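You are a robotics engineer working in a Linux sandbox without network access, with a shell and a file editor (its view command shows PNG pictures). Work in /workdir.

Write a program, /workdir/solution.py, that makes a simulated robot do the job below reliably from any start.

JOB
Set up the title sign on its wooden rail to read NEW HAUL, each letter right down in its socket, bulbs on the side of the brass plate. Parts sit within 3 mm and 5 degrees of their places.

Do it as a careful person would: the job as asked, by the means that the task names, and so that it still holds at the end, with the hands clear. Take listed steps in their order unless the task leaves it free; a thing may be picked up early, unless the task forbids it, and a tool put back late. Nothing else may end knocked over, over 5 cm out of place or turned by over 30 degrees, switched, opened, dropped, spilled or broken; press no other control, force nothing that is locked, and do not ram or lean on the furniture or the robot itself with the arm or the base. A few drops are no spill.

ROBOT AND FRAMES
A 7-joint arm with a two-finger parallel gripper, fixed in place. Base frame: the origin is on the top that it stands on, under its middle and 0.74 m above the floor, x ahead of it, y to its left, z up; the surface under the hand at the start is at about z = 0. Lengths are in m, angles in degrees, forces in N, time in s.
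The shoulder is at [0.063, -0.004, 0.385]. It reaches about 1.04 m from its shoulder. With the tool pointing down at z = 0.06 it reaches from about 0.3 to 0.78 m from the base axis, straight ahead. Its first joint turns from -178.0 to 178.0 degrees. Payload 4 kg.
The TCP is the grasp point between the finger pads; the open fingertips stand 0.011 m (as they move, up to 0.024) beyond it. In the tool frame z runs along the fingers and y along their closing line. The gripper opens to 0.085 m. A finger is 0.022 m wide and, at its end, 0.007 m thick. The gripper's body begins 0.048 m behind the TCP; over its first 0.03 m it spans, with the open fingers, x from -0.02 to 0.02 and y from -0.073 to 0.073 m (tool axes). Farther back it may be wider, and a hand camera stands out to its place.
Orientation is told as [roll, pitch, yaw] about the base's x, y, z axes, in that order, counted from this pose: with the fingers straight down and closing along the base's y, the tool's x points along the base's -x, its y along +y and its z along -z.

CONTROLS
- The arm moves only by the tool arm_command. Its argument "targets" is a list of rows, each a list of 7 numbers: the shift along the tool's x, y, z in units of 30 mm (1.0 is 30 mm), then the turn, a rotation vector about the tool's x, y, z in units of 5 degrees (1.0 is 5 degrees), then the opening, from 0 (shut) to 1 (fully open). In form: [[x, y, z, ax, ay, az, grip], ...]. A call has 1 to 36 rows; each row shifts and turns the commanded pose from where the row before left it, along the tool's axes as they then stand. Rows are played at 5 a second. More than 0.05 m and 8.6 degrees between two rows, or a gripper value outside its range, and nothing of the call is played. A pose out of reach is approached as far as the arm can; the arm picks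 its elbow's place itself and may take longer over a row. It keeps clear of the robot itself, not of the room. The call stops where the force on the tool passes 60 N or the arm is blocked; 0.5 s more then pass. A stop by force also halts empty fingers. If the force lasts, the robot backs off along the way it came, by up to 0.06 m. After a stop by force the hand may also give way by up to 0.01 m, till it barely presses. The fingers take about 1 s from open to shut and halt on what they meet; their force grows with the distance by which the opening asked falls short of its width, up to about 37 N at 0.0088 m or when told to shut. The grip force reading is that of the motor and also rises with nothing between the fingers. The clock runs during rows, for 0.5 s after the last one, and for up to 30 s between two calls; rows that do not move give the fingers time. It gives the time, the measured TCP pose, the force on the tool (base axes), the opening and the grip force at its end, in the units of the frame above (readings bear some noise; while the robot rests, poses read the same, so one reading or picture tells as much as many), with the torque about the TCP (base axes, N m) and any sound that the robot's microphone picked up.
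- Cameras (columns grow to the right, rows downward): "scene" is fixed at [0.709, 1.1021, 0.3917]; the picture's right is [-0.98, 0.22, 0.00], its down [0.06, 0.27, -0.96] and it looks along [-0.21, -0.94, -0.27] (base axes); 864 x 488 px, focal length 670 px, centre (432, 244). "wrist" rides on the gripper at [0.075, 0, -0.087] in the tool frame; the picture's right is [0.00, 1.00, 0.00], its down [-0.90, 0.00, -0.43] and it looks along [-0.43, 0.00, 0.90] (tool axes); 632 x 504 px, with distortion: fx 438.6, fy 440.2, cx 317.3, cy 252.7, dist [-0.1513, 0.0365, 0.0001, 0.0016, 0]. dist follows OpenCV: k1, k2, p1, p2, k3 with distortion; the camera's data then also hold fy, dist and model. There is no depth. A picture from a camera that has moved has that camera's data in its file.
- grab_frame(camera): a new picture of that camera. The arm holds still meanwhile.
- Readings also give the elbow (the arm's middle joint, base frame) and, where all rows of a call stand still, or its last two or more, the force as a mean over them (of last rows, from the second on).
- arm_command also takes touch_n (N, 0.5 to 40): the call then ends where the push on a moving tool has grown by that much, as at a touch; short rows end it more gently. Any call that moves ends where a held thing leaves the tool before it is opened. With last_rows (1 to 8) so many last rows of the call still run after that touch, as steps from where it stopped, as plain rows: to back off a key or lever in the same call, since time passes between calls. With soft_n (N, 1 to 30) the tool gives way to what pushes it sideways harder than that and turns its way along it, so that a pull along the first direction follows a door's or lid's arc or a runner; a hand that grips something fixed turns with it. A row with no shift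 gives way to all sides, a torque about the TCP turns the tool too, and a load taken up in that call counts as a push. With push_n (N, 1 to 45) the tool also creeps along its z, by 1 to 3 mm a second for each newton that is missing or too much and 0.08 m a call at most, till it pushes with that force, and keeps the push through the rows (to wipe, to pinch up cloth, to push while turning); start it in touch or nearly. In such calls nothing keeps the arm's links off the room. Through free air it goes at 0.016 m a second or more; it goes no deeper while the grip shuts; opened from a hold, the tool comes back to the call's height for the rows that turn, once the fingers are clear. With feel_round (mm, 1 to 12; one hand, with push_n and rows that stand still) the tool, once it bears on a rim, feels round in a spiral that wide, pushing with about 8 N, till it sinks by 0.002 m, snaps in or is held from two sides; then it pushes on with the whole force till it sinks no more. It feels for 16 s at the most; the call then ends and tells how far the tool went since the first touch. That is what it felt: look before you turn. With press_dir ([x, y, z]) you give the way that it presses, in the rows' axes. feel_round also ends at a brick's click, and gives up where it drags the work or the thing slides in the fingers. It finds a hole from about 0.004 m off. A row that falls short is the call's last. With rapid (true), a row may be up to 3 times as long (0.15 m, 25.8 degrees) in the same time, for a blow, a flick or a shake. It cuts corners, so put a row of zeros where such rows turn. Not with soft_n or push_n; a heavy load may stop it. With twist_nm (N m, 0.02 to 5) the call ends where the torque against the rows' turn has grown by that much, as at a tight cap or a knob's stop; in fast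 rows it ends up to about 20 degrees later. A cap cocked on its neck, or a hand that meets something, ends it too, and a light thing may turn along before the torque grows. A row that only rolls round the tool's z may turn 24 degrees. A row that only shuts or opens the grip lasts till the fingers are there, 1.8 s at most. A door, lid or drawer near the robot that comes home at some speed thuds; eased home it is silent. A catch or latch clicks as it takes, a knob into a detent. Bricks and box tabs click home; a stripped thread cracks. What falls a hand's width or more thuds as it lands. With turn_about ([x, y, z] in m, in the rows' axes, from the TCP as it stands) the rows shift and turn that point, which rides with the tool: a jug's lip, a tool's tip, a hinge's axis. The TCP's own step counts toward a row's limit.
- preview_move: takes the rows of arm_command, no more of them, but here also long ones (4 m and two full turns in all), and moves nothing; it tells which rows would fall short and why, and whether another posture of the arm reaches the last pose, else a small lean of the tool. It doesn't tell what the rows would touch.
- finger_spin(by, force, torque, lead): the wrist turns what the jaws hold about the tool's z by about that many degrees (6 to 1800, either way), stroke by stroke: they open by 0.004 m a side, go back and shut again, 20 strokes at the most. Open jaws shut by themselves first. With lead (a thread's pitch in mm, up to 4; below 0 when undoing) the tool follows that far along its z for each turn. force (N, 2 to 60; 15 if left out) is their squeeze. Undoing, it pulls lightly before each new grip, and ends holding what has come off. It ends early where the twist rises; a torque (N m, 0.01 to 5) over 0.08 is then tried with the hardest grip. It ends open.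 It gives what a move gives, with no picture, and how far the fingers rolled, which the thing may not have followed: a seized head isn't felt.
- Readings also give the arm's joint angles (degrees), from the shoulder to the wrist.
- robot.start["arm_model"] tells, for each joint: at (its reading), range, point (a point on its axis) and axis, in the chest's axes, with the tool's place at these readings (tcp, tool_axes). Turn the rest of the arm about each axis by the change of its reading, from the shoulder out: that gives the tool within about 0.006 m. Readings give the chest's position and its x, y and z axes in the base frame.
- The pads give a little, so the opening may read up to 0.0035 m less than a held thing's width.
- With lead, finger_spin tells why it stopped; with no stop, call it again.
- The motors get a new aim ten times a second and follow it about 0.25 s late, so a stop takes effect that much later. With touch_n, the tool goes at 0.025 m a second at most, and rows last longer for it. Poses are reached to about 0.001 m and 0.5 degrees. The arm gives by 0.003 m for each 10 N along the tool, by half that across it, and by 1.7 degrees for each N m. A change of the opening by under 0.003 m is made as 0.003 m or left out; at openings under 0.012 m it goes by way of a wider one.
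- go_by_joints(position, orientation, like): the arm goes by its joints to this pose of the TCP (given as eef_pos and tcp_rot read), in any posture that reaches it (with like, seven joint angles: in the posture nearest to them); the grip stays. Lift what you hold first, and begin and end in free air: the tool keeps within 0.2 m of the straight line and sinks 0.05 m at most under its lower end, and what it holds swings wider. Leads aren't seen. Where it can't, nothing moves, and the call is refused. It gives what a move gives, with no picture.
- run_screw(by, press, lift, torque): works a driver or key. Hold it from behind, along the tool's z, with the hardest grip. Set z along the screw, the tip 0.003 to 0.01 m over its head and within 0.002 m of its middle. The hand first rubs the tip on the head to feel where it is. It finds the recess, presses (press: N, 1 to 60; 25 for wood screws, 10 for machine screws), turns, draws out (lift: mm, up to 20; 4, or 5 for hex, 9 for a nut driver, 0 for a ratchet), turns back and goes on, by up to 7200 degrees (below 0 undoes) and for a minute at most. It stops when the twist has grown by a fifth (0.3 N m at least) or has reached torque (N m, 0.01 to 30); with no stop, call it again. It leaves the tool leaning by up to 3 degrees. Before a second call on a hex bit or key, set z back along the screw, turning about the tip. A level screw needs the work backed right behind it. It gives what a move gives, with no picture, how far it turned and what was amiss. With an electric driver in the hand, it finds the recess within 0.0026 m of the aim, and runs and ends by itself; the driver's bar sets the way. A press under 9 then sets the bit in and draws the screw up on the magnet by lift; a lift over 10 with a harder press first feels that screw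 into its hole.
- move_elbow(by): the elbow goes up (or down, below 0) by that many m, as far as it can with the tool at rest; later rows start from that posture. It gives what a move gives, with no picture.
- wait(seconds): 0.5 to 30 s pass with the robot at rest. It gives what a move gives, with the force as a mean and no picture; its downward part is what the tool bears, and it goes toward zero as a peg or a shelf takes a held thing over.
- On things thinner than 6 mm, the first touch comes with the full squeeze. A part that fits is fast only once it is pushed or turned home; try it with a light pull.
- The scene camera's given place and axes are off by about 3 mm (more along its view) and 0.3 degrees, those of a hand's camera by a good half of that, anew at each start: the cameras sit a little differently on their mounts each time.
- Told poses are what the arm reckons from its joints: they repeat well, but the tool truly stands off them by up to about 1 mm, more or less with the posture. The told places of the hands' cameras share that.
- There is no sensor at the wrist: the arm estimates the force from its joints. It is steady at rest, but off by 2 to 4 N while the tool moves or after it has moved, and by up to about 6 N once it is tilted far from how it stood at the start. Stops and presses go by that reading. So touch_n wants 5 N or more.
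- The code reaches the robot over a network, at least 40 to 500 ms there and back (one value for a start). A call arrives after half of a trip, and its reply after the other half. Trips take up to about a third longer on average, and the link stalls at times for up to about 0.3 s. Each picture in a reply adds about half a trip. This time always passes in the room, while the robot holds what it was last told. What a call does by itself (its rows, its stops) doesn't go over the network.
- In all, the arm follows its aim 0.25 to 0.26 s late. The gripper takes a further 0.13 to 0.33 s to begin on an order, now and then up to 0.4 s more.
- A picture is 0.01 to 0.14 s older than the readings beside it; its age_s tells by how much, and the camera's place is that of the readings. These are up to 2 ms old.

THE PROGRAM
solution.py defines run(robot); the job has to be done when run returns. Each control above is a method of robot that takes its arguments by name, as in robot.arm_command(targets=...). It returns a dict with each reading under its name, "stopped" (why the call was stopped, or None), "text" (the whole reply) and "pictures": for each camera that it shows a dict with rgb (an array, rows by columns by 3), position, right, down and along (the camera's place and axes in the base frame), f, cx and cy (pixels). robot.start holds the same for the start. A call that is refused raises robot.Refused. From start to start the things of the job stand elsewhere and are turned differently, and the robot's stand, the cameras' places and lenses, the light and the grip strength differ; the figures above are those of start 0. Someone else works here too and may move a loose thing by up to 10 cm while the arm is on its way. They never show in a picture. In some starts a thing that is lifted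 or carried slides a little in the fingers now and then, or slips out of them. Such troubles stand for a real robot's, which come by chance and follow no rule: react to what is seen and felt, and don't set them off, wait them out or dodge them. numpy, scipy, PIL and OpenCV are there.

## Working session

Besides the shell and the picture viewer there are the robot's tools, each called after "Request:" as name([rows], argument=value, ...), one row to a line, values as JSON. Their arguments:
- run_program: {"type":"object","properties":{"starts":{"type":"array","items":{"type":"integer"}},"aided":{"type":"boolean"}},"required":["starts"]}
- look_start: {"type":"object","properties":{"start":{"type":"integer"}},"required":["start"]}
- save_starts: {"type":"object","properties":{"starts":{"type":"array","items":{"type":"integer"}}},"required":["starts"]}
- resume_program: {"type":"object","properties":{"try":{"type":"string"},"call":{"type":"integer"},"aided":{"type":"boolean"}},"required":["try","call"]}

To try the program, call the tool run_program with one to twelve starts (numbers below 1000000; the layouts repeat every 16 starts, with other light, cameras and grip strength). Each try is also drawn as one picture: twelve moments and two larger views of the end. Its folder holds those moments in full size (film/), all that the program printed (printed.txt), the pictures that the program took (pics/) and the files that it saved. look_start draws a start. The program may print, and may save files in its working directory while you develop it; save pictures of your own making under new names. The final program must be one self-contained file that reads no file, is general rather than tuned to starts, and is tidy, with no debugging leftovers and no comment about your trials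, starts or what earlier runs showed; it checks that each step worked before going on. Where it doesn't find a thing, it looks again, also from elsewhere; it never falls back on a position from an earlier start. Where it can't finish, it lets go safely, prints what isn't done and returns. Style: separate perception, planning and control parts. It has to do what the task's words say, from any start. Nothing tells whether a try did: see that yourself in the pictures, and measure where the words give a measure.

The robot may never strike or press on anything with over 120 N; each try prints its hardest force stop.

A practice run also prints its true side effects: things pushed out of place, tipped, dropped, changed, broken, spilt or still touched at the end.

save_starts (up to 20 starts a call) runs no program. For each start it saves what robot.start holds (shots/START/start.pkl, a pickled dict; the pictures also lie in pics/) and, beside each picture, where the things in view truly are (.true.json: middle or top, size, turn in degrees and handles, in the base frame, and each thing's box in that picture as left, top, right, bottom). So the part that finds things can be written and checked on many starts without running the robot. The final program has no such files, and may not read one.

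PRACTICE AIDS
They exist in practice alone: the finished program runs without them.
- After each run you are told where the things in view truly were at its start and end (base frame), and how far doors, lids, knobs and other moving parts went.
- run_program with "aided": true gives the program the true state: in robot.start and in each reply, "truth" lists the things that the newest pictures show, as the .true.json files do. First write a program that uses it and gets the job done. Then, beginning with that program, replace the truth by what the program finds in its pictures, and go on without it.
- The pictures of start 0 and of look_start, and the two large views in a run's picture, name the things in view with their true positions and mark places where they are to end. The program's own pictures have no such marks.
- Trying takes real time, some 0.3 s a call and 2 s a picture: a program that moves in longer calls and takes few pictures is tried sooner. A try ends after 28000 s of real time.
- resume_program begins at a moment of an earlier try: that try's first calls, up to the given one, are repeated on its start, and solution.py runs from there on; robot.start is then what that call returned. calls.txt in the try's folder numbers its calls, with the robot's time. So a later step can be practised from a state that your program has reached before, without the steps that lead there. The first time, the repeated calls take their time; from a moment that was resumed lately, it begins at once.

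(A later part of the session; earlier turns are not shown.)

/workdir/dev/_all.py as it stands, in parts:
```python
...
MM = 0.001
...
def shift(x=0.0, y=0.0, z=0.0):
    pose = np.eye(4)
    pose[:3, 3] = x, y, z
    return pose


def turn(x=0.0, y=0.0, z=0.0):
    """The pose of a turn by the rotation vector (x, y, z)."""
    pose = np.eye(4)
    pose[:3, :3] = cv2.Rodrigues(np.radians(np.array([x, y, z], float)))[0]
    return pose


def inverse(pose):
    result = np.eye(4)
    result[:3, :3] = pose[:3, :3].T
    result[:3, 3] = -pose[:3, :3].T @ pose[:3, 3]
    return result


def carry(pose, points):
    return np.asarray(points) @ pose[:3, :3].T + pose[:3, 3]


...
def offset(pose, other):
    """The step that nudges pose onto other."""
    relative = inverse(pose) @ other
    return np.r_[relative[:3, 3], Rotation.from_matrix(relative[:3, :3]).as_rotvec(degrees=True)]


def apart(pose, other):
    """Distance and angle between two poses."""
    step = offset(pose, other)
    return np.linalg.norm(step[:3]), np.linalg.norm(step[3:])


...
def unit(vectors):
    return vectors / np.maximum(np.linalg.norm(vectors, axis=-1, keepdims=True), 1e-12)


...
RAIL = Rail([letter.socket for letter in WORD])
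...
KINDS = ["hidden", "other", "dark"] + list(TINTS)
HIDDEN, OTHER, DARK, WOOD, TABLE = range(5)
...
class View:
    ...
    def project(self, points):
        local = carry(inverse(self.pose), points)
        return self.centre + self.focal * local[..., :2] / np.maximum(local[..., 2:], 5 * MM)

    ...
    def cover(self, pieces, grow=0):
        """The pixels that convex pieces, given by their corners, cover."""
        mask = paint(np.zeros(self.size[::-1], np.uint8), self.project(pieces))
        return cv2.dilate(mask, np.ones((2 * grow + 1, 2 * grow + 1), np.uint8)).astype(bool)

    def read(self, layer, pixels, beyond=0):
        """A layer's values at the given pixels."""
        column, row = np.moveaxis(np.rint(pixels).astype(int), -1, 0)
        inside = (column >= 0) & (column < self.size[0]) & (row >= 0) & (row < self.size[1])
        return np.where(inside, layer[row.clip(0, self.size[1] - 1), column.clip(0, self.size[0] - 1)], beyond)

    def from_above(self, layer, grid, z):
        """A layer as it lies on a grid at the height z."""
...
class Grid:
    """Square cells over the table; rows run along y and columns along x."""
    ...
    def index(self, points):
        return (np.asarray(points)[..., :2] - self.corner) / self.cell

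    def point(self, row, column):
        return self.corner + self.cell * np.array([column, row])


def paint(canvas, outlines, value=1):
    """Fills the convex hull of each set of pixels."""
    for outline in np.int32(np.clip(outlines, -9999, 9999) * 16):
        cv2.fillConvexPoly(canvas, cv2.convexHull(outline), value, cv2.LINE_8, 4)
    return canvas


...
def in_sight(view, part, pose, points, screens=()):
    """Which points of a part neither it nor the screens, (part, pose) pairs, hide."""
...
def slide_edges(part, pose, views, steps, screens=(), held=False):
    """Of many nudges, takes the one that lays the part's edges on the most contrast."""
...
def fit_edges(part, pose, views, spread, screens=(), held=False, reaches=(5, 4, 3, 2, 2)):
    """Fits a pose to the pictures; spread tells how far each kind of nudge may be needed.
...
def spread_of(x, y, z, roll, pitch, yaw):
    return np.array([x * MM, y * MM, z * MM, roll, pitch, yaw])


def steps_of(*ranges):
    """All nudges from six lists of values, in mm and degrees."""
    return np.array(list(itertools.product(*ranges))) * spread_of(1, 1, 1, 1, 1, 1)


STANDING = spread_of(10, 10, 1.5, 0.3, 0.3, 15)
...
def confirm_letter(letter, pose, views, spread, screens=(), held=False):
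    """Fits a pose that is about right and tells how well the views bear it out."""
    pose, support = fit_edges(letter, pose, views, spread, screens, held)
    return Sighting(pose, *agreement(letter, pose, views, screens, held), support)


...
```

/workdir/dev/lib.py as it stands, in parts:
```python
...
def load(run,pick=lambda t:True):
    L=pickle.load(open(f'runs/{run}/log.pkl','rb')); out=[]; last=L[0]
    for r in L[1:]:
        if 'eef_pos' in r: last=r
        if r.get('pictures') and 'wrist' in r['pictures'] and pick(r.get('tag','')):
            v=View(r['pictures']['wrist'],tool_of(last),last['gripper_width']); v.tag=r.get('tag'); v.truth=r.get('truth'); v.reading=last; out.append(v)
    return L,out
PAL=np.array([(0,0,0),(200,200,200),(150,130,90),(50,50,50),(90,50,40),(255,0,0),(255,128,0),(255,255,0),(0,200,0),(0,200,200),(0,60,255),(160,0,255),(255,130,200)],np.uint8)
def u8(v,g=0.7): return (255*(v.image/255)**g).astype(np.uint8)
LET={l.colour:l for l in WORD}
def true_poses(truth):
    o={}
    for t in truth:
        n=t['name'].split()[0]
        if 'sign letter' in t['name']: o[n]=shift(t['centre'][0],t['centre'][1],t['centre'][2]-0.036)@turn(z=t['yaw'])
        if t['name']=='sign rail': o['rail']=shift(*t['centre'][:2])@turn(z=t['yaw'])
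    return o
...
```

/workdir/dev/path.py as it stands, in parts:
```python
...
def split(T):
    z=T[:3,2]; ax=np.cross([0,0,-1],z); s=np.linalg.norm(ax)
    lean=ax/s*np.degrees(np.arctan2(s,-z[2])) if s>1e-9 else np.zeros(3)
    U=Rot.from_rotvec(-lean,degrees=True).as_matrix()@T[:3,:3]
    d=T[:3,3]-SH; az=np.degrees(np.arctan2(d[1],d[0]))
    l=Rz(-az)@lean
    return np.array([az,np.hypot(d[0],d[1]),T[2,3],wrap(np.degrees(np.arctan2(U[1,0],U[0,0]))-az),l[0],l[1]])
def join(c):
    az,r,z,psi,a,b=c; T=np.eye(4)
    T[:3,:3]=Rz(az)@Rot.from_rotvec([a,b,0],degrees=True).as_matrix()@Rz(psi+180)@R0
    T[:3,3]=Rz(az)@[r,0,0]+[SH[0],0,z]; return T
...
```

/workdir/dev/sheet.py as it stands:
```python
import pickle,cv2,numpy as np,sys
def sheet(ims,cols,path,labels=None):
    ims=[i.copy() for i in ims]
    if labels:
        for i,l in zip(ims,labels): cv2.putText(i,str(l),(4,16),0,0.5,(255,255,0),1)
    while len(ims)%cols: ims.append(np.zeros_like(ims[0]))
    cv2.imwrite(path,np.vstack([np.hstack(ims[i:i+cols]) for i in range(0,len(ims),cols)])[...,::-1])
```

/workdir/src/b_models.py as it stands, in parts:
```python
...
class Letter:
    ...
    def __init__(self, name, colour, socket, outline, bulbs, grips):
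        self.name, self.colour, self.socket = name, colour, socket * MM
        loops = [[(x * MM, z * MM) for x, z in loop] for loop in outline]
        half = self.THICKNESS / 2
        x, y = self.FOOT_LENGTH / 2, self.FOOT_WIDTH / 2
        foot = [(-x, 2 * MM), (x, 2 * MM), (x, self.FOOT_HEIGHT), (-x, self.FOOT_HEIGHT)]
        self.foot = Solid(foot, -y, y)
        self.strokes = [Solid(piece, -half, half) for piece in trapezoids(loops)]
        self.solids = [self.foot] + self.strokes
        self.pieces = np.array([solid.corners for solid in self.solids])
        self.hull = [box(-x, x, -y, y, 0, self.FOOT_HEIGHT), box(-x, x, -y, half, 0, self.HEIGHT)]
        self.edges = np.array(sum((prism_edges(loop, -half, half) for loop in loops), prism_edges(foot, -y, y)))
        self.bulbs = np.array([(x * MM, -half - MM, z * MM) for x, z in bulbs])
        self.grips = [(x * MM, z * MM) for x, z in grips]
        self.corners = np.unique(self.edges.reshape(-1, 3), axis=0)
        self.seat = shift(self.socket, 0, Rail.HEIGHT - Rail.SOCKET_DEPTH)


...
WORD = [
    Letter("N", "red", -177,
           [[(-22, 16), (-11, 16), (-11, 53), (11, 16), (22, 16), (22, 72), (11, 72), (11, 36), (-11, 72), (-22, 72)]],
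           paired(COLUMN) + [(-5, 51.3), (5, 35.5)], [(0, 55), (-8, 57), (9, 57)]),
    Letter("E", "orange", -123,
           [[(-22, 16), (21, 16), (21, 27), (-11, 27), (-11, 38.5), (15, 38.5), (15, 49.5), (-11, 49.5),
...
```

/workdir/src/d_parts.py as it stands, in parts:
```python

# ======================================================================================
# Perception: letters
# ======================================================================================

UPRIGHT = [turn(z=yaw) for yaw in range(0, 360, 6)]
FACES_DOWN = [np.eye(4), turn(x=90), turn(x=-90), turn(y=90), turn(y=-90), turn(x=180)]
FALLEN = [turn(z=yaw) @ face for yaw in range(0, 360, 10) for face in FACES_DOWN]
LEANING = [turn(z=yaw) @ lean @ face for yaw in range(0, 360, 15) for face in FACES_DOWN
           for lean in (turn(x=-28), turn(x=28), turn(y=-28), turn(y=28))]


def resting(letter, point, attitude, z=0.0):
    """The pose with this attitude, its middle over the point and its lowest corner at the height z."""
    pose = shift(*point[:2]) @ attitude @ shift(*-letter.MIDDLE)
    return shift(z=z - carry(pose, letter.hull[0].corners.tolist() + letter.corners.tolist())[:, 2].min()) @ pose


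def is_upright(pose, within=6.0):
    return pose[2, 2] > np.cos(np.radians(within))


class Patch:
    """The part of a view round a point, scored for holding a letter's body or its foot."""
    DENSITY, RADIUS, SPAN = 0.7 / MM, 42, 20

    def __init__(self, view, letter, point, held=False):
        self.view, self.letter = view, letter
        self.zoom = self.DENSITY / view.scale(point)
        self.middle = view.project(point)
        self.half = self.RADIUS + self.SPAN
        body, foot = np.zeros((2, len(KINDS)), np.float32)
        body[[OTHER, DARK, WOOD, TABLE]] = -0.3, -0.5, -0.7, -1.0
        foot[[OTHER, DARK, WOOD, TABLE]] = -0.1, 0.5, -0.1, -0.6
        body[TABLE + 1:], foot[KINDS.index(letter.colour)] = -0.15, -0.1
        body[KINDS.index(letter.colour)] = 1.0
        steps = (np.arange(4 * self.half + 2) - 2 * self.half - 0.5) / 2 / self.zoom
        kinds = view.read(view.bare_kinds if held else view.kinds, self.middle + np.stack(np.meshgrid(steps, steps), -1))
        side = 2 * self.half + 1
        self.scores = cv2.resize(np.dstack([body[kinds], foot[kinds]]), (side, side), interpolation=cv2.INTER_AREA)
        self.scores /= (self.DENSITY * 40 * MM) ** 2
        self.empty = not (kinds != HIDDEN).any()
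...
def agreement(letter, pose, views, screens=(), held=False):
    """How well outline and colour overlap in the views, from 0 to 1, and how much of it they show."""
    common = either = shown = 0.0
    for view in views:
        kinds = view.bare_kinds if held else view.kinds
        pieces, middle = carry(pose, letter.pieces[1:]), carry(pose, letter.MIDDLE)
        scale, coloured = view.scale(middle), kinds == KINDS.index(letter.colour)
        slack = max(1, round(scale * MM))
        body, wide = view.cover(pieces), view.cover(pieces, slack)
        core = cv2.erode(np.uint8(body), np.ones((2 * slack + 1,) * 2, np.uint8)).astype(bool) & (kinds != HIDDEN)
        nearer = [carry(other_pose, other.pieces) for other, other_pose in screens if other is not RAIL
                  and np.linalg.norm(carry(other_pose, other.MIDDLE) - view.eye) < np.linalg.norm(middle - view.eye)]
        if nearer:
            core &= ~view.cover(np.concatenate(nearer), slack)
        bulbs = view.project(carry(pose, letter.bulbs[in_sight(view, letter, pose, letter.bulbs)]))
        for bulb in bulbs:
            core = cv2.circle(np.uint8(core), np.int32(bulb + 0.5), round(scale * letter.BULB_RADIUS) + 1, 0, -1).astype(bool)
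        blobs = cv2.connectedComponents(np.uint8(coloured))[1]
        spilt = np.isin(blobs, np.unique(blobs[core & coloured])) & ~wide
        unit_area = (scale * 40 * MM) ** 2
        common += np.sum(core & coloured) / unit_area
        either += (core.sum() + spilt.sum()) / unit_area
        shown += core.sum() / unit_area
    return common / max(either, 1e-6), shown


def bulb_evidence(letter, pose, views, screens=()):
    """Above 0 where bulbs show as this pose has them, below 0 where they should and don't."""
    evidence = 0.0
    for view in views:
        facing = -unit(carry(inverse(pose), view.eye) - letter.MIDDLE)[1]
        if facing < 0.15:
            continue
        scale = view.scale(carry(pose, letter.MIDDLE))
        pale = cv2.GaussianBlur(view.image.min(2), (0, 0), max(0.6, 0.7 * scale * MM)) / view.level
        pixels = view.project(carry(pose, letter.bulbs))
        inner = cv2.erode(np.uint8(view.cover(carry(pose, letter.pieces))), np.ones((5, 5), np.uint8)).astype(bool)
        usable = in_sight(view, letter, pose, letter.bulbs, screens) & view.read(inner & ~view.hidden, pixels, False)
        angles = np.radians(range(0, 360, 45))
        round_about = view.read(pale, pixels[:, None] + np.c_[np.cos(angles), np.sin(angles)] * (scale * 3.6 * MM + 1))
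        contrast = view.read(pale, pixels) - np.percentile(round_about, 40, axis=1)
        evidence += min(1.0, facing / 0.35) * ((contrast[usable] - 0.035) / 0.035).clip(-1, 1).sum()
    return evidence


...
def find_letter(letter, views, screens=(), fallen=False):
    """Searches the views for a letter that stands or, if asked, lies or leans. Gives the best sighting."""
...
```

View /workdir/v/a.png

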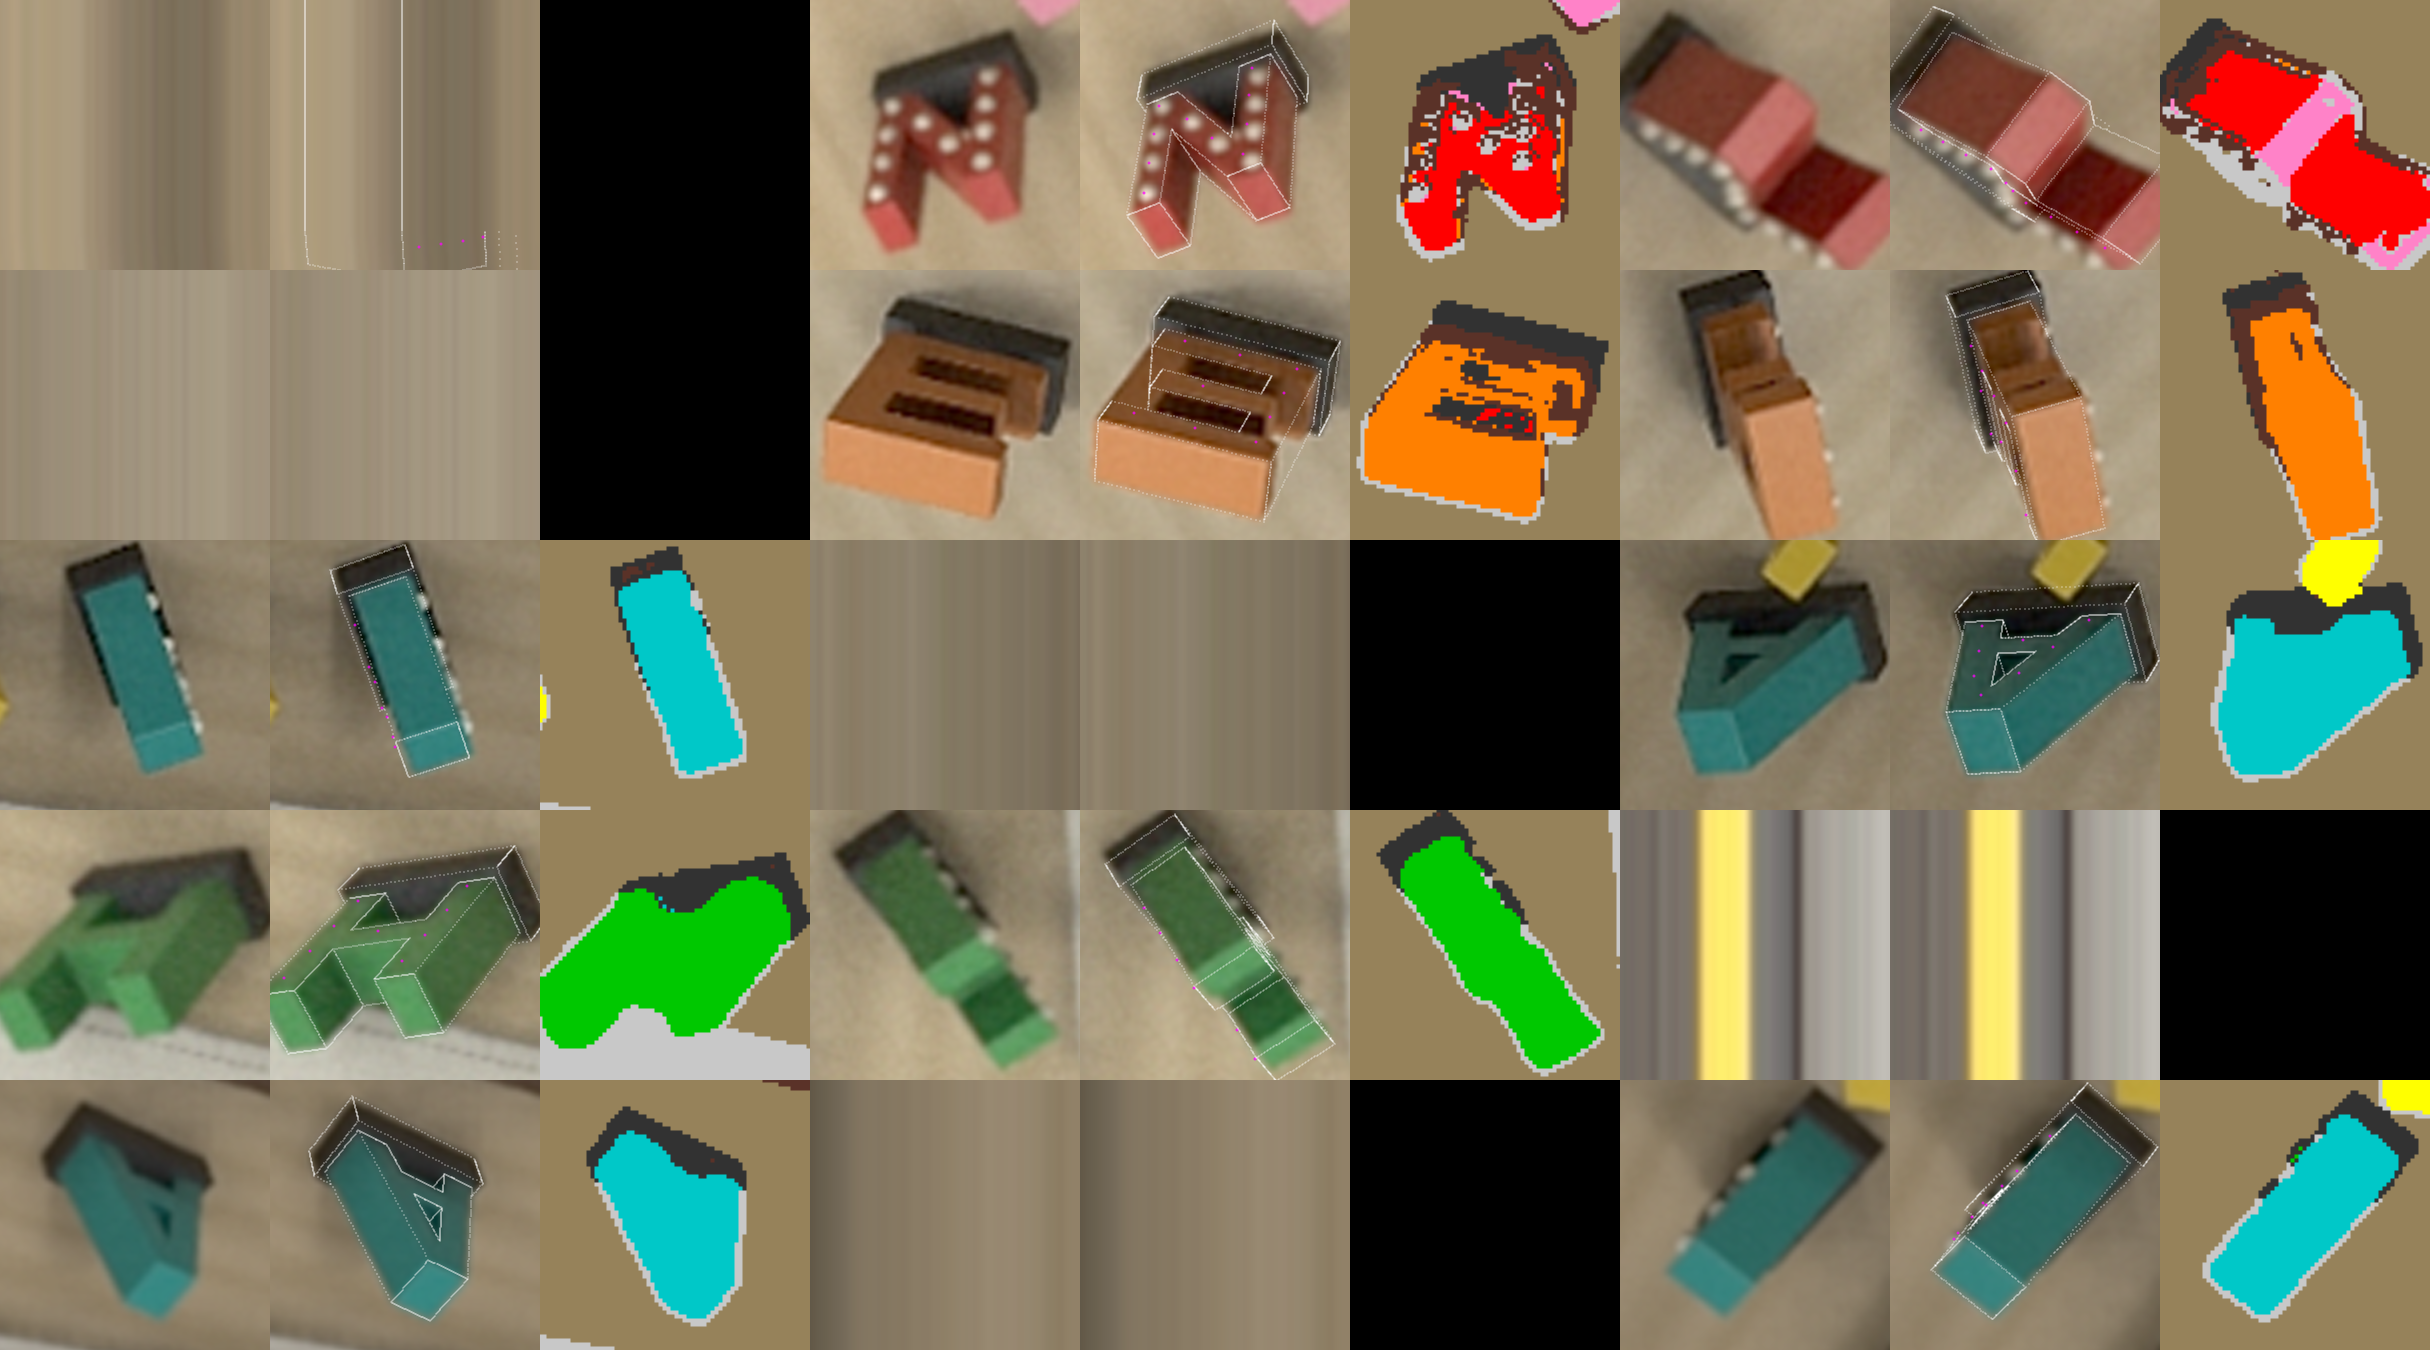

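```bash
cd /workdir && sed -i 's/-half - MM, z \* MM) for x, z in bulbs/-half - 1.8 * MM, z * MM) for x, z in bulbs/' src/b_models.py && python - <<'E'
s=open('/workdir/dev/lib.py').read()
s=s.replace("PAL=np.array([(0,0,0),(200,200,200),(150,130,90),(50,50,50),(90,50,40),","PAL=np.array([(0,0,0),(200,200,200),(50,50,50),(90,50,40),(150,130,90),")
open('/workdir/dev/lib.py','w').write(s)
E
cat > dev/t5.py <<'E'
from lib import *
import collections
print({round(t['centre'][2],3) for s in range(36) for t in json.load(open(f'shots/{s}/pics/000_scene.true.json')) if t['name']=='sign rail'})
R=[]
for run in [f'009_start{s}' for s in (0,1,8,9,13,15)]+['004_start2']:
    L,V=load(run); 
    if run.startswith('004'): V=V[::2]
    for v in V:
        T=true_poses(v.truth)
        for l in WORD:
            if l.colour not in T: continue
            g=confirm_letter(l,T[l.colour],[v],STANDING)
            if g.shown<.3 or g.overlap<.6: continue
            for front,pose in ((1,g.pose),(0,g.pose@turn(z=180))):
                facing=-unit(carry(inverse(pose),v.eye)-l.MIDDLE)[1]
                if facing<.1 or (not front and l.name in 'NEL'): continue
                scale=v.scale(carry(pose,l.MIDDLE))
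                sm=cv2.GaussianBlur(v.image,(0,0),max(0.6,0.7*scale*MM)); pale=sm.min(2)/v.level
                px=v.project(carry(pose,l.bulbs))
                inner=cv2.erode(np.uint8(v.cover(carry(pose,l.pieces))),np.ones((5,5),np.uint8)).astype(bool)
                ok=in_sight(v,l,pose,l.bulbs)&v.read(inner&~v.hidden,px,False)
                if ok.sum()<2: continue
                a=np.radians(range(0,360,45)); ring_=v.read(pale,px[:,None]+np.c_[np.cos(a),np.sin(a)]*(scale*3.6*MM+1))
                c=v.read(pale,px)
                R.append((front,l.name,run[4:],facing,ok.sum(),np.median(c[ok]),np.median((c-np.percentile(ring_,40,axis=1))[ok]),np.median((c-np.percentile(ring_,65,axis=1))[ok])))
for f in (0,1):
    X=[r for r in R if r[0]==f]; print('front' if f else 'back',len(X))
    X.sort(key=lambda r:r[6]*(1 if f else -1))
    for r in X[:12]: print('  ',r[1],r[2],'facing %.2f n %d abs %.3f c40 %.3f c65 %.3f'%r[3:])
    print(np.percentile([r[5:] for r in X],[0,10,50,90,100],axis=0))
E
python dev/t5.py
```

```text
Traceback (most recent call last):
  File "/workdir/dev/t5.py", line 3, in <module>
    print({round(t['centre'][2],3) for s in range(36) for t in json.load(open(f'shots/{s}/pics/000_scene.true.json')) if t['name']=='sign rail'})
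                                                                                                                         ~^^^^^^^^
TypeError: string indices must be integers, not 'str'
```

```bash
cd /workdir && sed -i "s/000_scene.true.json')) if/000_scene.true.json'))['things'] if/" dev/t5.py && python dev/t5.py
```

```text
{0.015}
back 27
   U start9 facing 0.18 n 5 abs 0.278 c40 0.040 c65 -0.020
   A start8 facing 0.39 n 8 abs 0.183 c40 0.034 c65 0.002
   A start0 facing 0.41 n 8 abs 0.211 c40 0.032 c65 -0.020
   W start9 facing 0.32 n 5 abs 0.142 c40 0.030 c65 -0.003
   W start1 facing 0.31 n 5 abs 0.135 c40 0.029 c65 0.005
   A start9 facing 0.34 n 8 abs 0.256 c40 0.022 c65 -0.026
   H start13 facing 0.35 n 6 abs 0.277 c40 0.022 c65 -0.034
   A start9 facing 0.64 n 8 abs 0.200 c40 0.020 c65 -0.002
   A start1 facing 0.63 n 8 abs 0.203 c40 0.012 c65 0.001
   W start2 facing 0.49 n 7 abs 0.119 c40 0.011 c65 -0.000
   A start1 facing 0.51 n 8 abs 0.201 c40 0.011 c65 -0.002
   U start2 facing 0.49 n 8 abs 0.181 c40 0.008 c65 -0.039
[[ 0.119 -0.014 -0.054]
 [ 0.137 -0.002 -0.046]
 [ 0.2    0.005 -0.013]
 [ 0.278  0.031  0.   ]
 [ 0.291  0.04   0.005]]
front 70
   U start0 facing 0.11 n 5 abs 0.410 c40 0.062 c65 -0.028
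   N start0 facing 0.11 n 6 abs 0.307 c40 0.136 c65 0.094
   H start15 facing 0.33 n 6 abs 0.278 c40 0.149 c65 0.088
   E start2 facing 0.20 n 2 abs 0.432 c40 0.150 c65 0.086
   E start9 facing 0.20 n 8 abs 0.340 c40 0.152 c65 0.082
   U start2 facing 0.13 n 5 abs 0.664 c40 0.154 c65 0.042
   L start15 facing 0.32 n 6 abs 0.521 c40 0.156 c65 0.086
   N start1 facing 0.19 n 5 abs 0.288 c40 0.160 c65 0.110
   W start1 facing 0.11 n 5 abs 0.324 c40 0.167 c65 0.135
   N start2 facing 0.25 n 6 abs 0.379 c40 0.175 c65 0.149
   U start2 facing 0.54 n 8 abs 0.471 c40 0.196 c65 0.148
   N start2 facing 0.30 n 6 abs 0.367 c40 0.197 c65 0.155
[[ 0.278  0.062 -0.028]
 [ 0.378  0.159  0.093]
 [ 0.573  0.317  0.236]
 [ 0.708  0.516  0.418]
 [ 0.838  0.57   0.546]]
```

```bash
cd /workdir && python - <<'E'
s=open('src/d_parts.py').read()
s=s.replace("((contrast[usable] - 0.035) / 0.035)","((contrast[usable] - 0.08) / 0.05)")
s=s.replace('''        either += (core.sum() + spilt.sum()) / unit_area
''','''        against = np.select([coloured, kinds == TABLE, kinds == OTHER], [1.0, 1.0, 0.6], 0.3)
        either += (against[core].sum() + spilt.sum()) / unit_area
''')
s+='''

# ======================================================================================
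# Perception: the rail and everything else on the table
# ======================================================================================

def find_rail(views, near, screens=(), facing=None):
    """Searches for the rail round a point. Gives its pose, or None.

    Its front is told by the brass plate and the middle socket, or else kept as in the pose facing.
    """
    grid = Grid(near, 1.5, 5 * MM)
    inner, outer = np.zeros((2, len(KINDS)), np.float32)
    inner[[WOOD, OTHER, TABLE]], outer[[WOOD, DARK, TABLE]] = (1, -0.1, -1), (-0.8, -0.4, 0.3)
    seen = [view.from_above(view.kinds, grid, 22 * MM) for view in views]
    layers = sum(np.dstack([inner[kinds], outer[kinds]]) for kinds in seen)
    layers /= np.maximum(sum(kinds != HIDDEN for kinds in seen), 1)[..., None]
    half, best = 50, (-np.inf, None)
    cells = np.stack(np.meshgrid(*[np.arange(-half, half + 1) * grid.cell] * 2), -1)
    for yaw in range(0, 180, 2):
        beyond = (np.abs(cells @ turn(z=yaw)[:2, :2]) - (RAIL.LENGTH / 2, RAIL.WIDTH / 2)).max(2)
        shape = np.dstack([beyond < 0, (beyond > 6 * MM) & (beyond < 30 * MM)]).astype(np.float32)
        _, score, _, (column, row) = cv2.minMaxLoc(cv2.matchTemplate(layers.astype(np.float32), shape, cv2.TM_CCORR))
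        best = max(best, (score, shift(*grid.point(row + half, column + half)) @ turn(z=yaw)), key=lambda entry: entry[0])
    fits = [refit_rail(pose, views, screens, 14) for pose in (best[1], best[1] @ turn(z=180))]
    if facing is None:
        lead = np.subtract(*[brass_evidence(pose, views, screens) for pose, _ in fits])
    else:
        lead = best[1][:3, 0] @ facing[:3, 0]
    pose, support = fits[int(lead < 0)]
    return pose if support > 0.4 and abs(lead) > 0.1 else None


def refit_rail(pose, views, screens, span):
    """Fits the rail's pose where it is at most span mm off. Gives the pose and its support."""
    shifts = np.linspace(-span, span, 15)
    pose = slide_edges(RAIL, pose, views, steps_of(shifts, shifts, [0], [0], [0], shifts[::2] / 7), screens)
    return fit_edges(RAIL, pose, views, spread_of(5, 5, 1.5, 0.2, 0.15, 2), screens, reaches=(4, 3, 2, 2))


def brass_evidence(pose, views, screens):
    """How much more golden than the wood the places of the plate and of the middle contact are."""
    plate = np.array([(x, -RAIL.WIDTH / 2, 16 * MM) for x in np.linspace(-35, 35, 9) * MM])
    contact = RAIL.contacts[3] + np.outer(np.linspace(-7, 7, 9) * MM, (1, 0, 0))
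    evidence = 0.0
    for view in views:
        gold = (view.image[..., 1] - view.image[..., 2]) / view.level
        for points in (plate, contact):
            pixels = view.project(carry(pose, points))
            usable = in_sight(view, RAIL, pose, points, screens) & ~view.read(view.hidden, pixels, True)
            evidence += (view.read(gold, pixels)[usable] - 0.05).sum() / len(points)
    return evidence


class Clutter:
    """How high unknown things may stand: whatever no picture has shown bare table through."""
    LAYER, LAYERS, SLOPE, FAR = 10 * MM, 44, 2.0, 40 * MM

    def __init__(self, centre):
        self.grid = Grid(centre, 1.4, 5 * MM)
        self.levels = np.full((self.grid.count,) * 2, self.LAYERS, np.uint8)
        self._room = None

    def carve(self, view):
        table = cv2.erode(np.uint8(view.kinds == TABLE), np.ones((3, 3), np.uint8))
        _, patches, stats, _ = cv2.connectedComponentsWithStats(table)
        table &= stats[patches, cv2.CC_STAT_AREA] > 2500
        for level in range(self.LAYERS):
            bare = view.from_above(table, self.grid, level * self.LAYER) > 0
            self.levels[bare & (self.levels > level)] = level
        self._room = None

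    def footprint(self, part, pose, margin):
        corners = carry(pose, np.concatenate([solid.corners for solid in part.hull]))
        free = paint(np.ones_like(self.levels), [self.grid.index(corners)], 0)
        return cv2.distanceTransform(free, cv2.DIST_L2, 5) * self.grid.cell <= margin

    def explain(self, part, pose):
        """Takes a known part out of the clutter."""
        self.levels[self.footprint(part, pose, 11 * MM)] = 0
        self._room = None

    def heights(self):
        """Large things, such as the leaflets, are taken to lean back from their foot."""
        taken = cv2.morphologyEx(np.uint8(self.levels > 0), cv2.MORPH_OPEN, np.ones((2, 2), np.uint8), anchor=(0, 0))
        taken = np.roll(taken, (1, 1), (0, 1))
        large = cv2.morphologyEx(taken, cv2.MORPH_OPEN, cv2.getStructuringElement(cv2.MORPH_ELLIPSE, (15, 15)))
        depth = cv2.distanceTransform(taken, cv2.DIST_L2, 5) * self.grid.cell
        limit = np.where(cv2.dilate(large, np.ones((7, 7), np.uint8)), self.SLOPE * depth, np.inf)
        return np.minimum(self.levels * self.LAYER, limit) * taken

    def room(self, points):
        """Each point's distance from the clutter, up to FAR; below 0 inside it."""
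        if self._room is None:
            heights, layers = self.heights(), []
            for level in range(self.LAYERS):
                free = np.uint8(heights <= level * self.LAYER + MM)
                beside = cv2.distanceTransform(free, cv2.DIST_L2, 5) - cv2.distanceTransform(1 - free, cv2.DIST_L2, 5)
                layers.append((beside * self.grid.cell).clip(-self.FAR, self.FAR))
            self._room = np.array(layers)
            for below in range(1, 5):
                over = np.hypot(np.array(layers[:-below]).clip(0, None), (below - 0.5) * self.LAYER)
                self._room[below:] = np.minimum(self._room[below:], over)
        column, row = np.moveaxis(self.grid.index(points), -1, 0)
        return ndimage.map_coordinates(self._room, [points[..., 2] / self.LAYER, row, column], order=1, mode="nearest")

    def shadow(self, view):
        """The pixels of a view that the clutter may cover."""
        rows, columns = np.nonzero(self.levels)
        mask = np.zeros(view.size[::-1], np.uint8)
        feet = view.project(np.c_[self.grid.point(rows, columns).T, np.zeros(len(rows))]) if len(rows) else []
        return mask, feet
'''
s=s[:s.index("    def shadow(self, view):")].rstrip()+"\n"
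s=s.replace('''        taken = cv2.morphologyEx(np.uint8(self.levels > 0), cv2.MORPH_OPEN, np.ones((2, 2), np.uint8), anchor=(0, 0))
        taken = np.roll(taken, (1, 1), (0, 1))
''','''        taken = np.uint8(ndimage.binary_opening(self.levels > 0, np.ones((2, 2))))
''')
open('src/d_parts.py','w').write(s)
E
cat > dev/t6.py <<'E'
from lib import *
ims=[]
for s in (0,1,8,9,13,15):
    L,V=load(f'009_start{s}'); T={}
    for v in V: T.update(true_poses(v.truth))
    G={l.name:find_letter(l,V) for l in WORD}
    print(s,' '.join('%s %.2f/%.2f/%.0f%s'%(l.name,G[l.name].overlap,G[l.name].support,G[l.name].bulbs,'' if apart(T[l.colour],G[l.name].pose)[1]<8 else ' WRONG') for l in WORD))
    scr=[(l,G[l.name].pose) for l in WORD]
    t=time.time(); p=find_rail(V,T['rail'][:3,3]+[.1,.1,0],scr); print('   rail',(offset(T['rail'],p)*[1e3,1e3,1e3,1,1,1]).round(1),refit_rail(p,V,scr,4)[1],brass_evidence(p,V,scr),brass_evidence(p@turn(z=180),V,scr),'%.1fs'%(time.time()-t))
    t=time.time(); c=Clutter(p[:3,3])
    for v in V: c.carve(v)
    for a,b in scr+[(RAIL,p)]: c.explain(a,b)
    c.room(np.zeros((1,3))); print('   %.1fs'%(time.time()-t))
    h=c.heights(); im=cv2.applyColorMap(np.uint8((h/0.2).clip(0,1)*255),cv2.COLORMAP_TURBO)[...,::-1].copy(); im[h==0]=255
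    im=cv2.resize(im,None,fx=4,fy=4,interpolation=cv2.INTER_NEAREST)
    for a,b in scr+[(RAIL,p)]: cv2.polylines(im,[cv2.convexHull(np.int32(c.grid.index(carry(b,a.hull[0].corners))*4+2))],True,(0,0,0))
    for v in V:
        for t in v.truth:
            q=np.int32(c.grid.index(t['centre'])*4+2); cv2.circle(im,q,2,(255,0,255),-1)
    ims.append(im[200:-200,200:-200][::-1])
sheet(ims,3,'v/a.png')
E
python dev/t6.py
```

```text
0 N 0.94/0.87/11 E 0.95/0.91/16 W 0.97/0.94/15 H 1.00/0.97/13 A 1.00/0.95/7 U 0.89/0.88/12 L 0.95/0.88/20
   rail [0.  0.3 0.1 0.1 0.1 0.4] 0.920824295010846 1.3944731 0.06703251 0.9s
   0.2s
1 N 0.92/0.92/12 E 0.93/0.85/11 W 0.98/0.61/6 H 0.98/0.68/1 A 0.98/0.76/15 U 0.97/0.80/6 L 0.98/0.81/17
   rail [-0.4  1.   0.3  0.2 -0.3 -0.4] 0.7962184873949579 1.802586 0.05478007 0.9s
   0.2s
8 N 0.89/0.92/17 E 0.93/0.87/3 W 0.99/0.96/15 H 0.99/0.94/13 A 0.97/0.87/6 U 0.95/0.95/9 L 0.99/0.86/19
   rail [ 0.6  0.8 -4.7  0.2  0.   0.3] 0.8028311425682507 1.8996989 0.035198376 0.9s
   0.2s
9 N 0.81/0.74/6 E 0.87/0.88/4 W 0.99/0.87/11 H 0.94/0.87/15 A 0.99/0.78/13 U 0.96/0.89/11 L 0.95/0.78/19
   rail [ 1.3 -1.2  2.6  0.1 -0.1 -0.3] 0.7366071428571429 1.8931503 0.10838802 1.0s
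   0.2s
13 N 0.84/0.79/20 E 0.95/0.65/13 W 0.90/0.55/15 H 0.97/0.77/5 A 0.83/0.72/8 U 0.89/0.83/10 L 0.90/0.61/24
   rail [ 1.7 -1.5  0.7  0.   0.  -0.4] 0.759493670886076 1.2746769 0.06388139 0.9s
   0.2s
15 N 0.86/0.82/25 E 0.97/0.77/10 W 0.98/0.86/11 H 0.99/0.78/7 A 0.96/0.72/19 U 0.92/0.78/14 L 0.98/0.95/26
   rail [ 2.2  0.3 -0.7  0.2 -0.2 -0. ] 0.8314977973568282 1.7263626 0.05549065 0.9s
   0.2s
```

View /workdir/v/a.png

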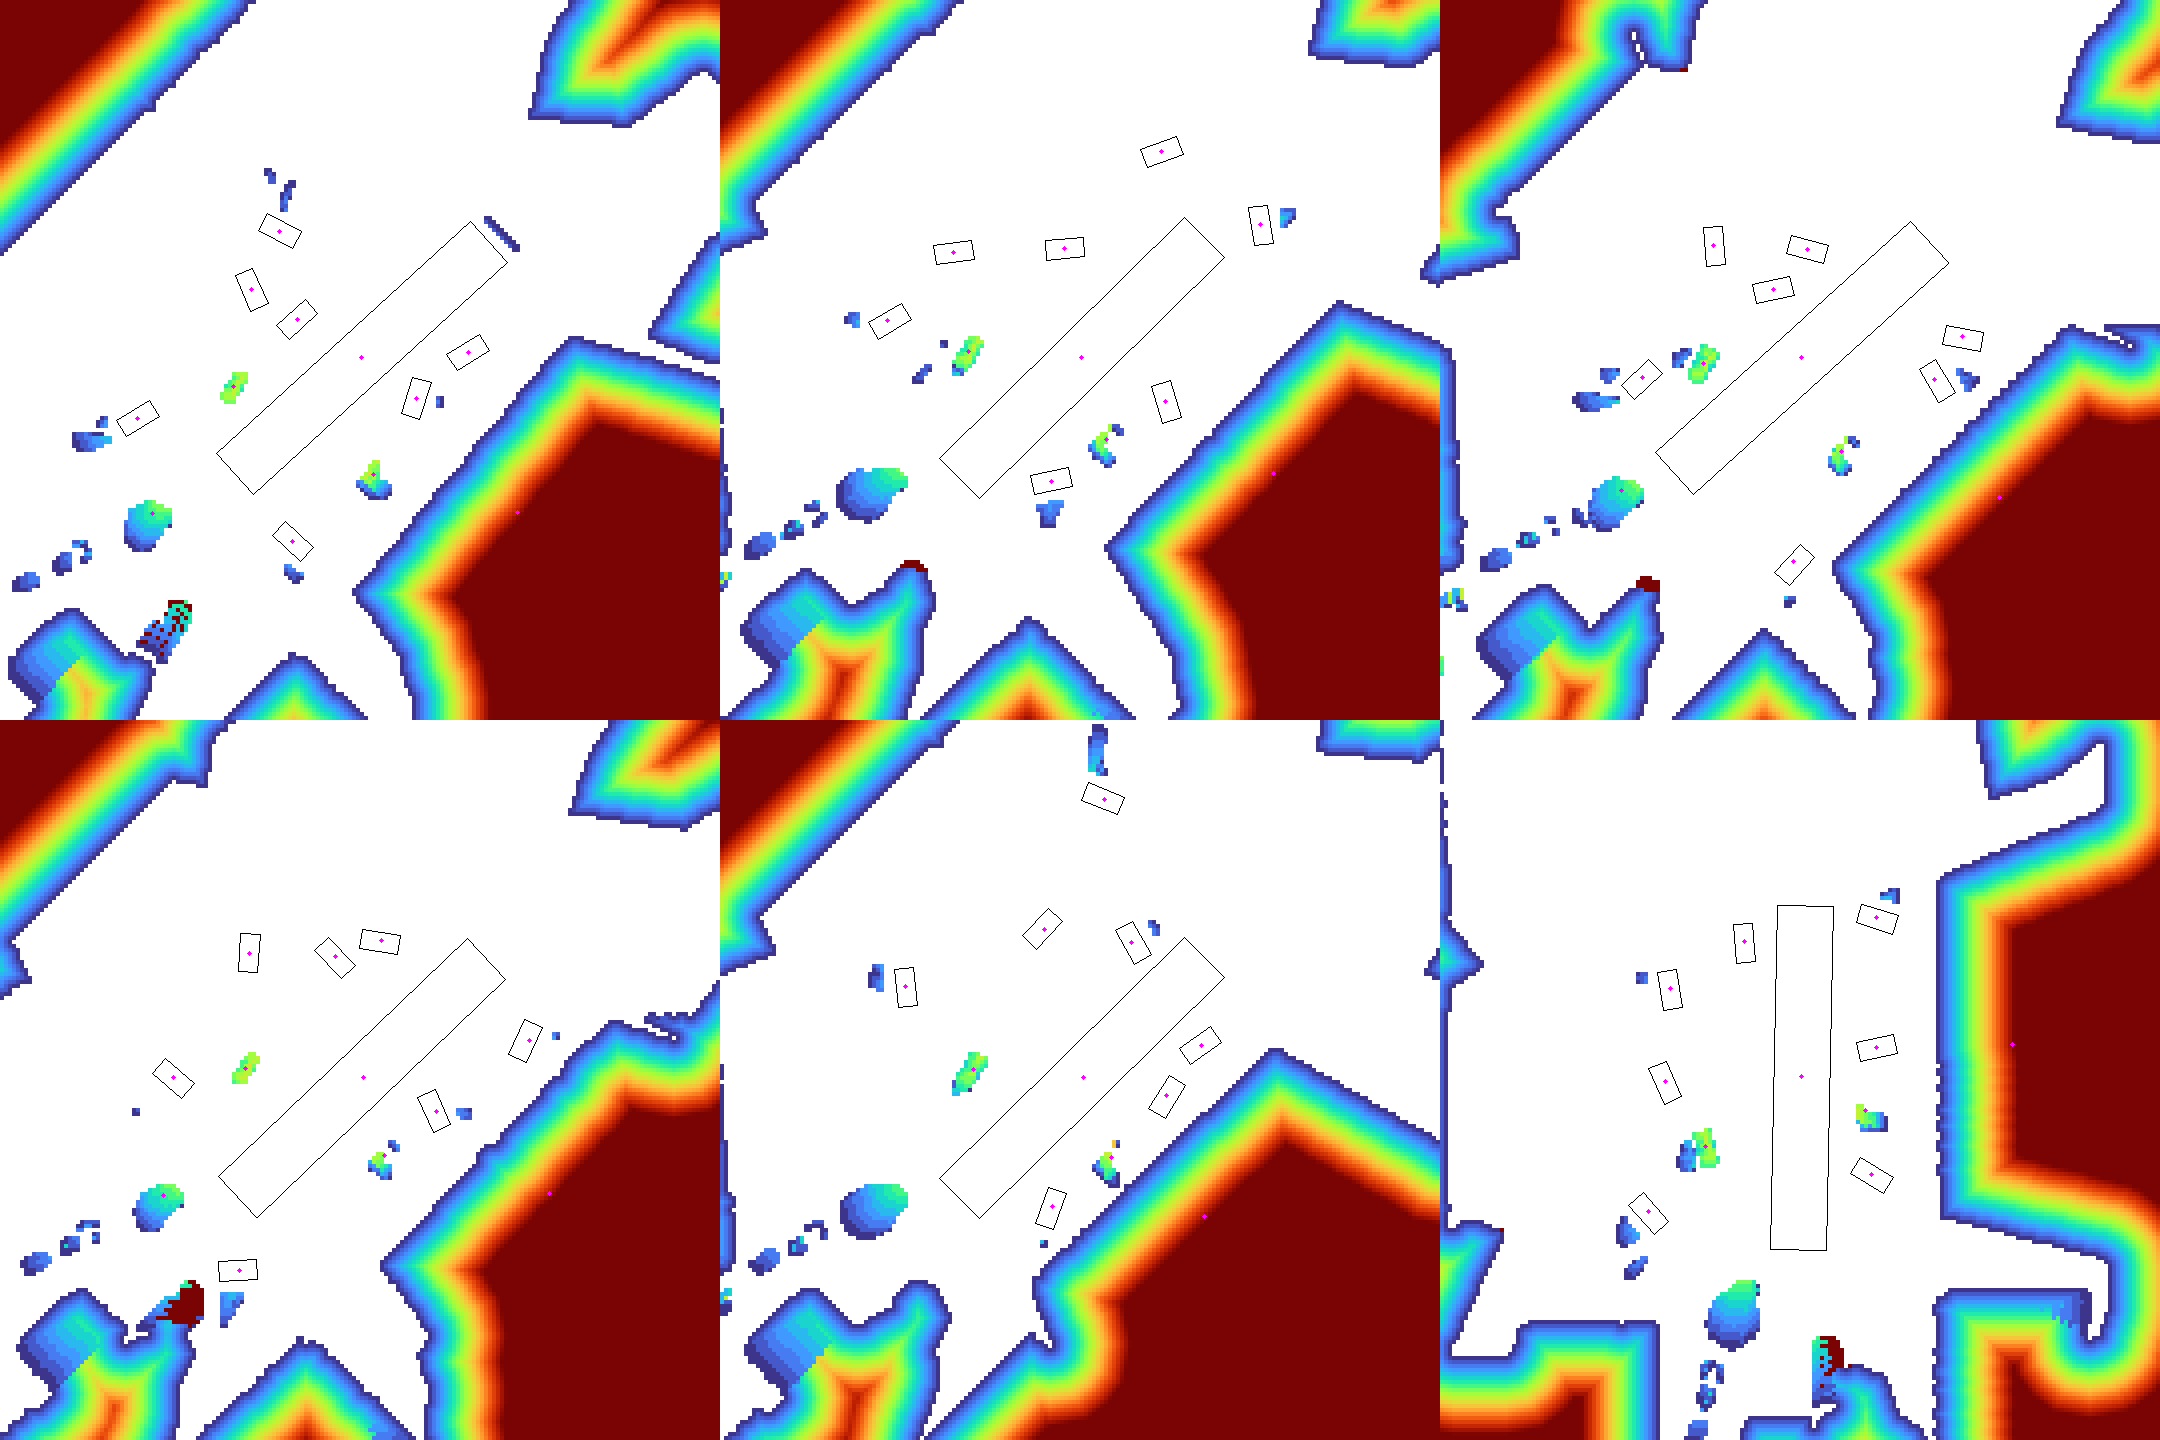

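```bash
cd /workdir && cat > dev/t7.py <<'E'
from lib import *
lay={}
for s in range(36):
    d=lay.setdefault(s%16,{})
    for c in ('scene','wrist'):
        for t in json.load(open(f'shots/{s}/pics/000_{c}.true.json'))['things']: d.setdefault(t['name'],[]).append((s,t))
for k in (0,1,2): print(k,[(s,t['centre'],t['yaw']) for s,t in lay[k]['red sign letter']],[(s,t['centre'],t['yaw']) for s,t in lay[k]['sign rail']])
for k,d in lay.items():
    T={n:v[0][1] for n,v in d.items()}
    for run in glob.glob(f'runs/009_start{k}'):
        for v in load(os.path.basename(run))[1]:
            for t in v.truth: T[t['name']]=t
    out=[]
    for n,t in T.items():
        if n.split()[0] in LET:
            for m,o in T.items():
                if m!=n and 'leaflet' not in m and m!='sign rail':
                    dd=np.hypot(*np.subtract(t['centre'],o['centre'])[:2])
                    if dd<0.085 and (m.split()[0] not in LET or m>n): out.append('%s-%s %.0f'%(LET[n.split()[0]].name,LET[m.split()[0]].name if m.split()[0] in LET else m[:16],dd*1e3))
    print(k,len(T),out)
print({n:t['size'] for n,t in T.items()})
E
python dev/t7.py
```

```text
0 [(0, [0.364, 0.19, 0.036], 31.0), (0, [0.364, 0.19, 0.036], 31.0), (16, [0.364, 0.189, 0.036], 31.0), (16, [0.364, 0.189, 0.036], 31.0), (32, [0.364, 0.19, 0.036], 31.0), (32, [0.364, 0.19, 0.036], 31.0)] [(0, [0.644, 0.266, 0.015], -138.0), (0, [0.644, 0.266, 0.015], -138.0), (16, [0.644, 0.265, 0.015], -138.0), (16, [0.644, 0.265, 0.015], -138.0), (32, [0.644, 0.266, 0.015], -138.0), (32, [0.644, 0.266, 0.015], -138.0)]
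1 [(1, [0.313, 0.197, 0.036], 31.0), (1, [0.313, 0.197, 0.036], 31.0), (17, [0.313, 0.197, 0.036], 31.0), (17, [0.313, 0.197, 0.036], 31.0), (33, [0.313, 0.197, 0.036], 31.0), (33, [0.313, 0.197, 0.036], 31.0)] [(1, [0.555, 0.151, 0.015], -135.0), (1, [0.555, 0.151, 0.015], -135.0), (17, [0.555, 0.151, 0.015], -135.0), (17, [0.555, 0.151, 0.015], -135.0), (33, [0.555, 0.151, 0.015], -135.0), (33, [0.555, 0.151, 0.015], -135.0)]
2 [(2, [0.288, 0.011, 0.036], 23.0), (2, [0.288, 0.011, 0.036], 23.0), (18, [0.288, 0.011, 0.036], 23.0), (18, [0.288, 0.011, 0.036], 23.0), (34, [0.288, 0.011, 0.036], 23.0), (34, [0.288, 0.011, 0.036], 23.0)] [(2, [0.528, 0.097, 0.015], -136.0), (2, [0.528, 0.097, 0.015], -136.0), (18, [0.528, 0.097, 0.015], -136.0), (18, [0.528, 0.097, 0.015], -136.0), (34, [0.528, 0.097, 0.015], -136.0), (34, [0.528, 0.097, 0.015], -136.0)]
0 14 ['E-L 68', 'U-L 81']
1 17 []
2 15 ['W-grey sign letter 71']
3 13 ['N-pink sign letter 76', 'E-L 69']
4 13 ['E-L 73', 'H-grey sign letter 77', 'A-W 85']
5 14 []
6 13 ['H-grey sign letter 67']
7 12 []
8 17 ['N-pink sign letter 78', 'A-W 64', 'U-L 65']
9 14 ['H-microphone body 69', 'U-L 60']
10 16 []
11 12 ['E-L 69']
12 12 []
13 12 ['A-W 76']
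14 16 ['E-L 72']
15 16 ['W-grey sign letter 80', 'H-grey sign letter 80']
{'sign rail': [0.43, 0.07, 0.03], 'red sign letter': [0.048, 0.024, 0.072], 'orange sign letter': [0.048, 0.024, 0.072], 'yellow sign letter': [0.048, 0.024, 0.072], 'green sign letter': [0.048, 0.024, 0.072], 'teal sign letter': [0.048, 0.024, 0.072], 'blue sign letter': [0.048, 0.024, 0.072], 'purple sign letter': [0.048, 0.024, 0.072], 'pink sign letter': [0.048, 0.024, 0.072], 'shock mount': [0.058, 0.058, 0.044], 'grey sign letter': [0.048, 0.024, 0.072], 'microphone body': [0.042, 0.042, 0.092], 'microphone stem': [0.027, 0.027, 0.046], 'microphone capsule': [0.021, 0.021, 0.018], 'sign leaflet': [0.42, 0.193, 0.265], 'microphone base': [0.11, 0.143, 0.032]}
```

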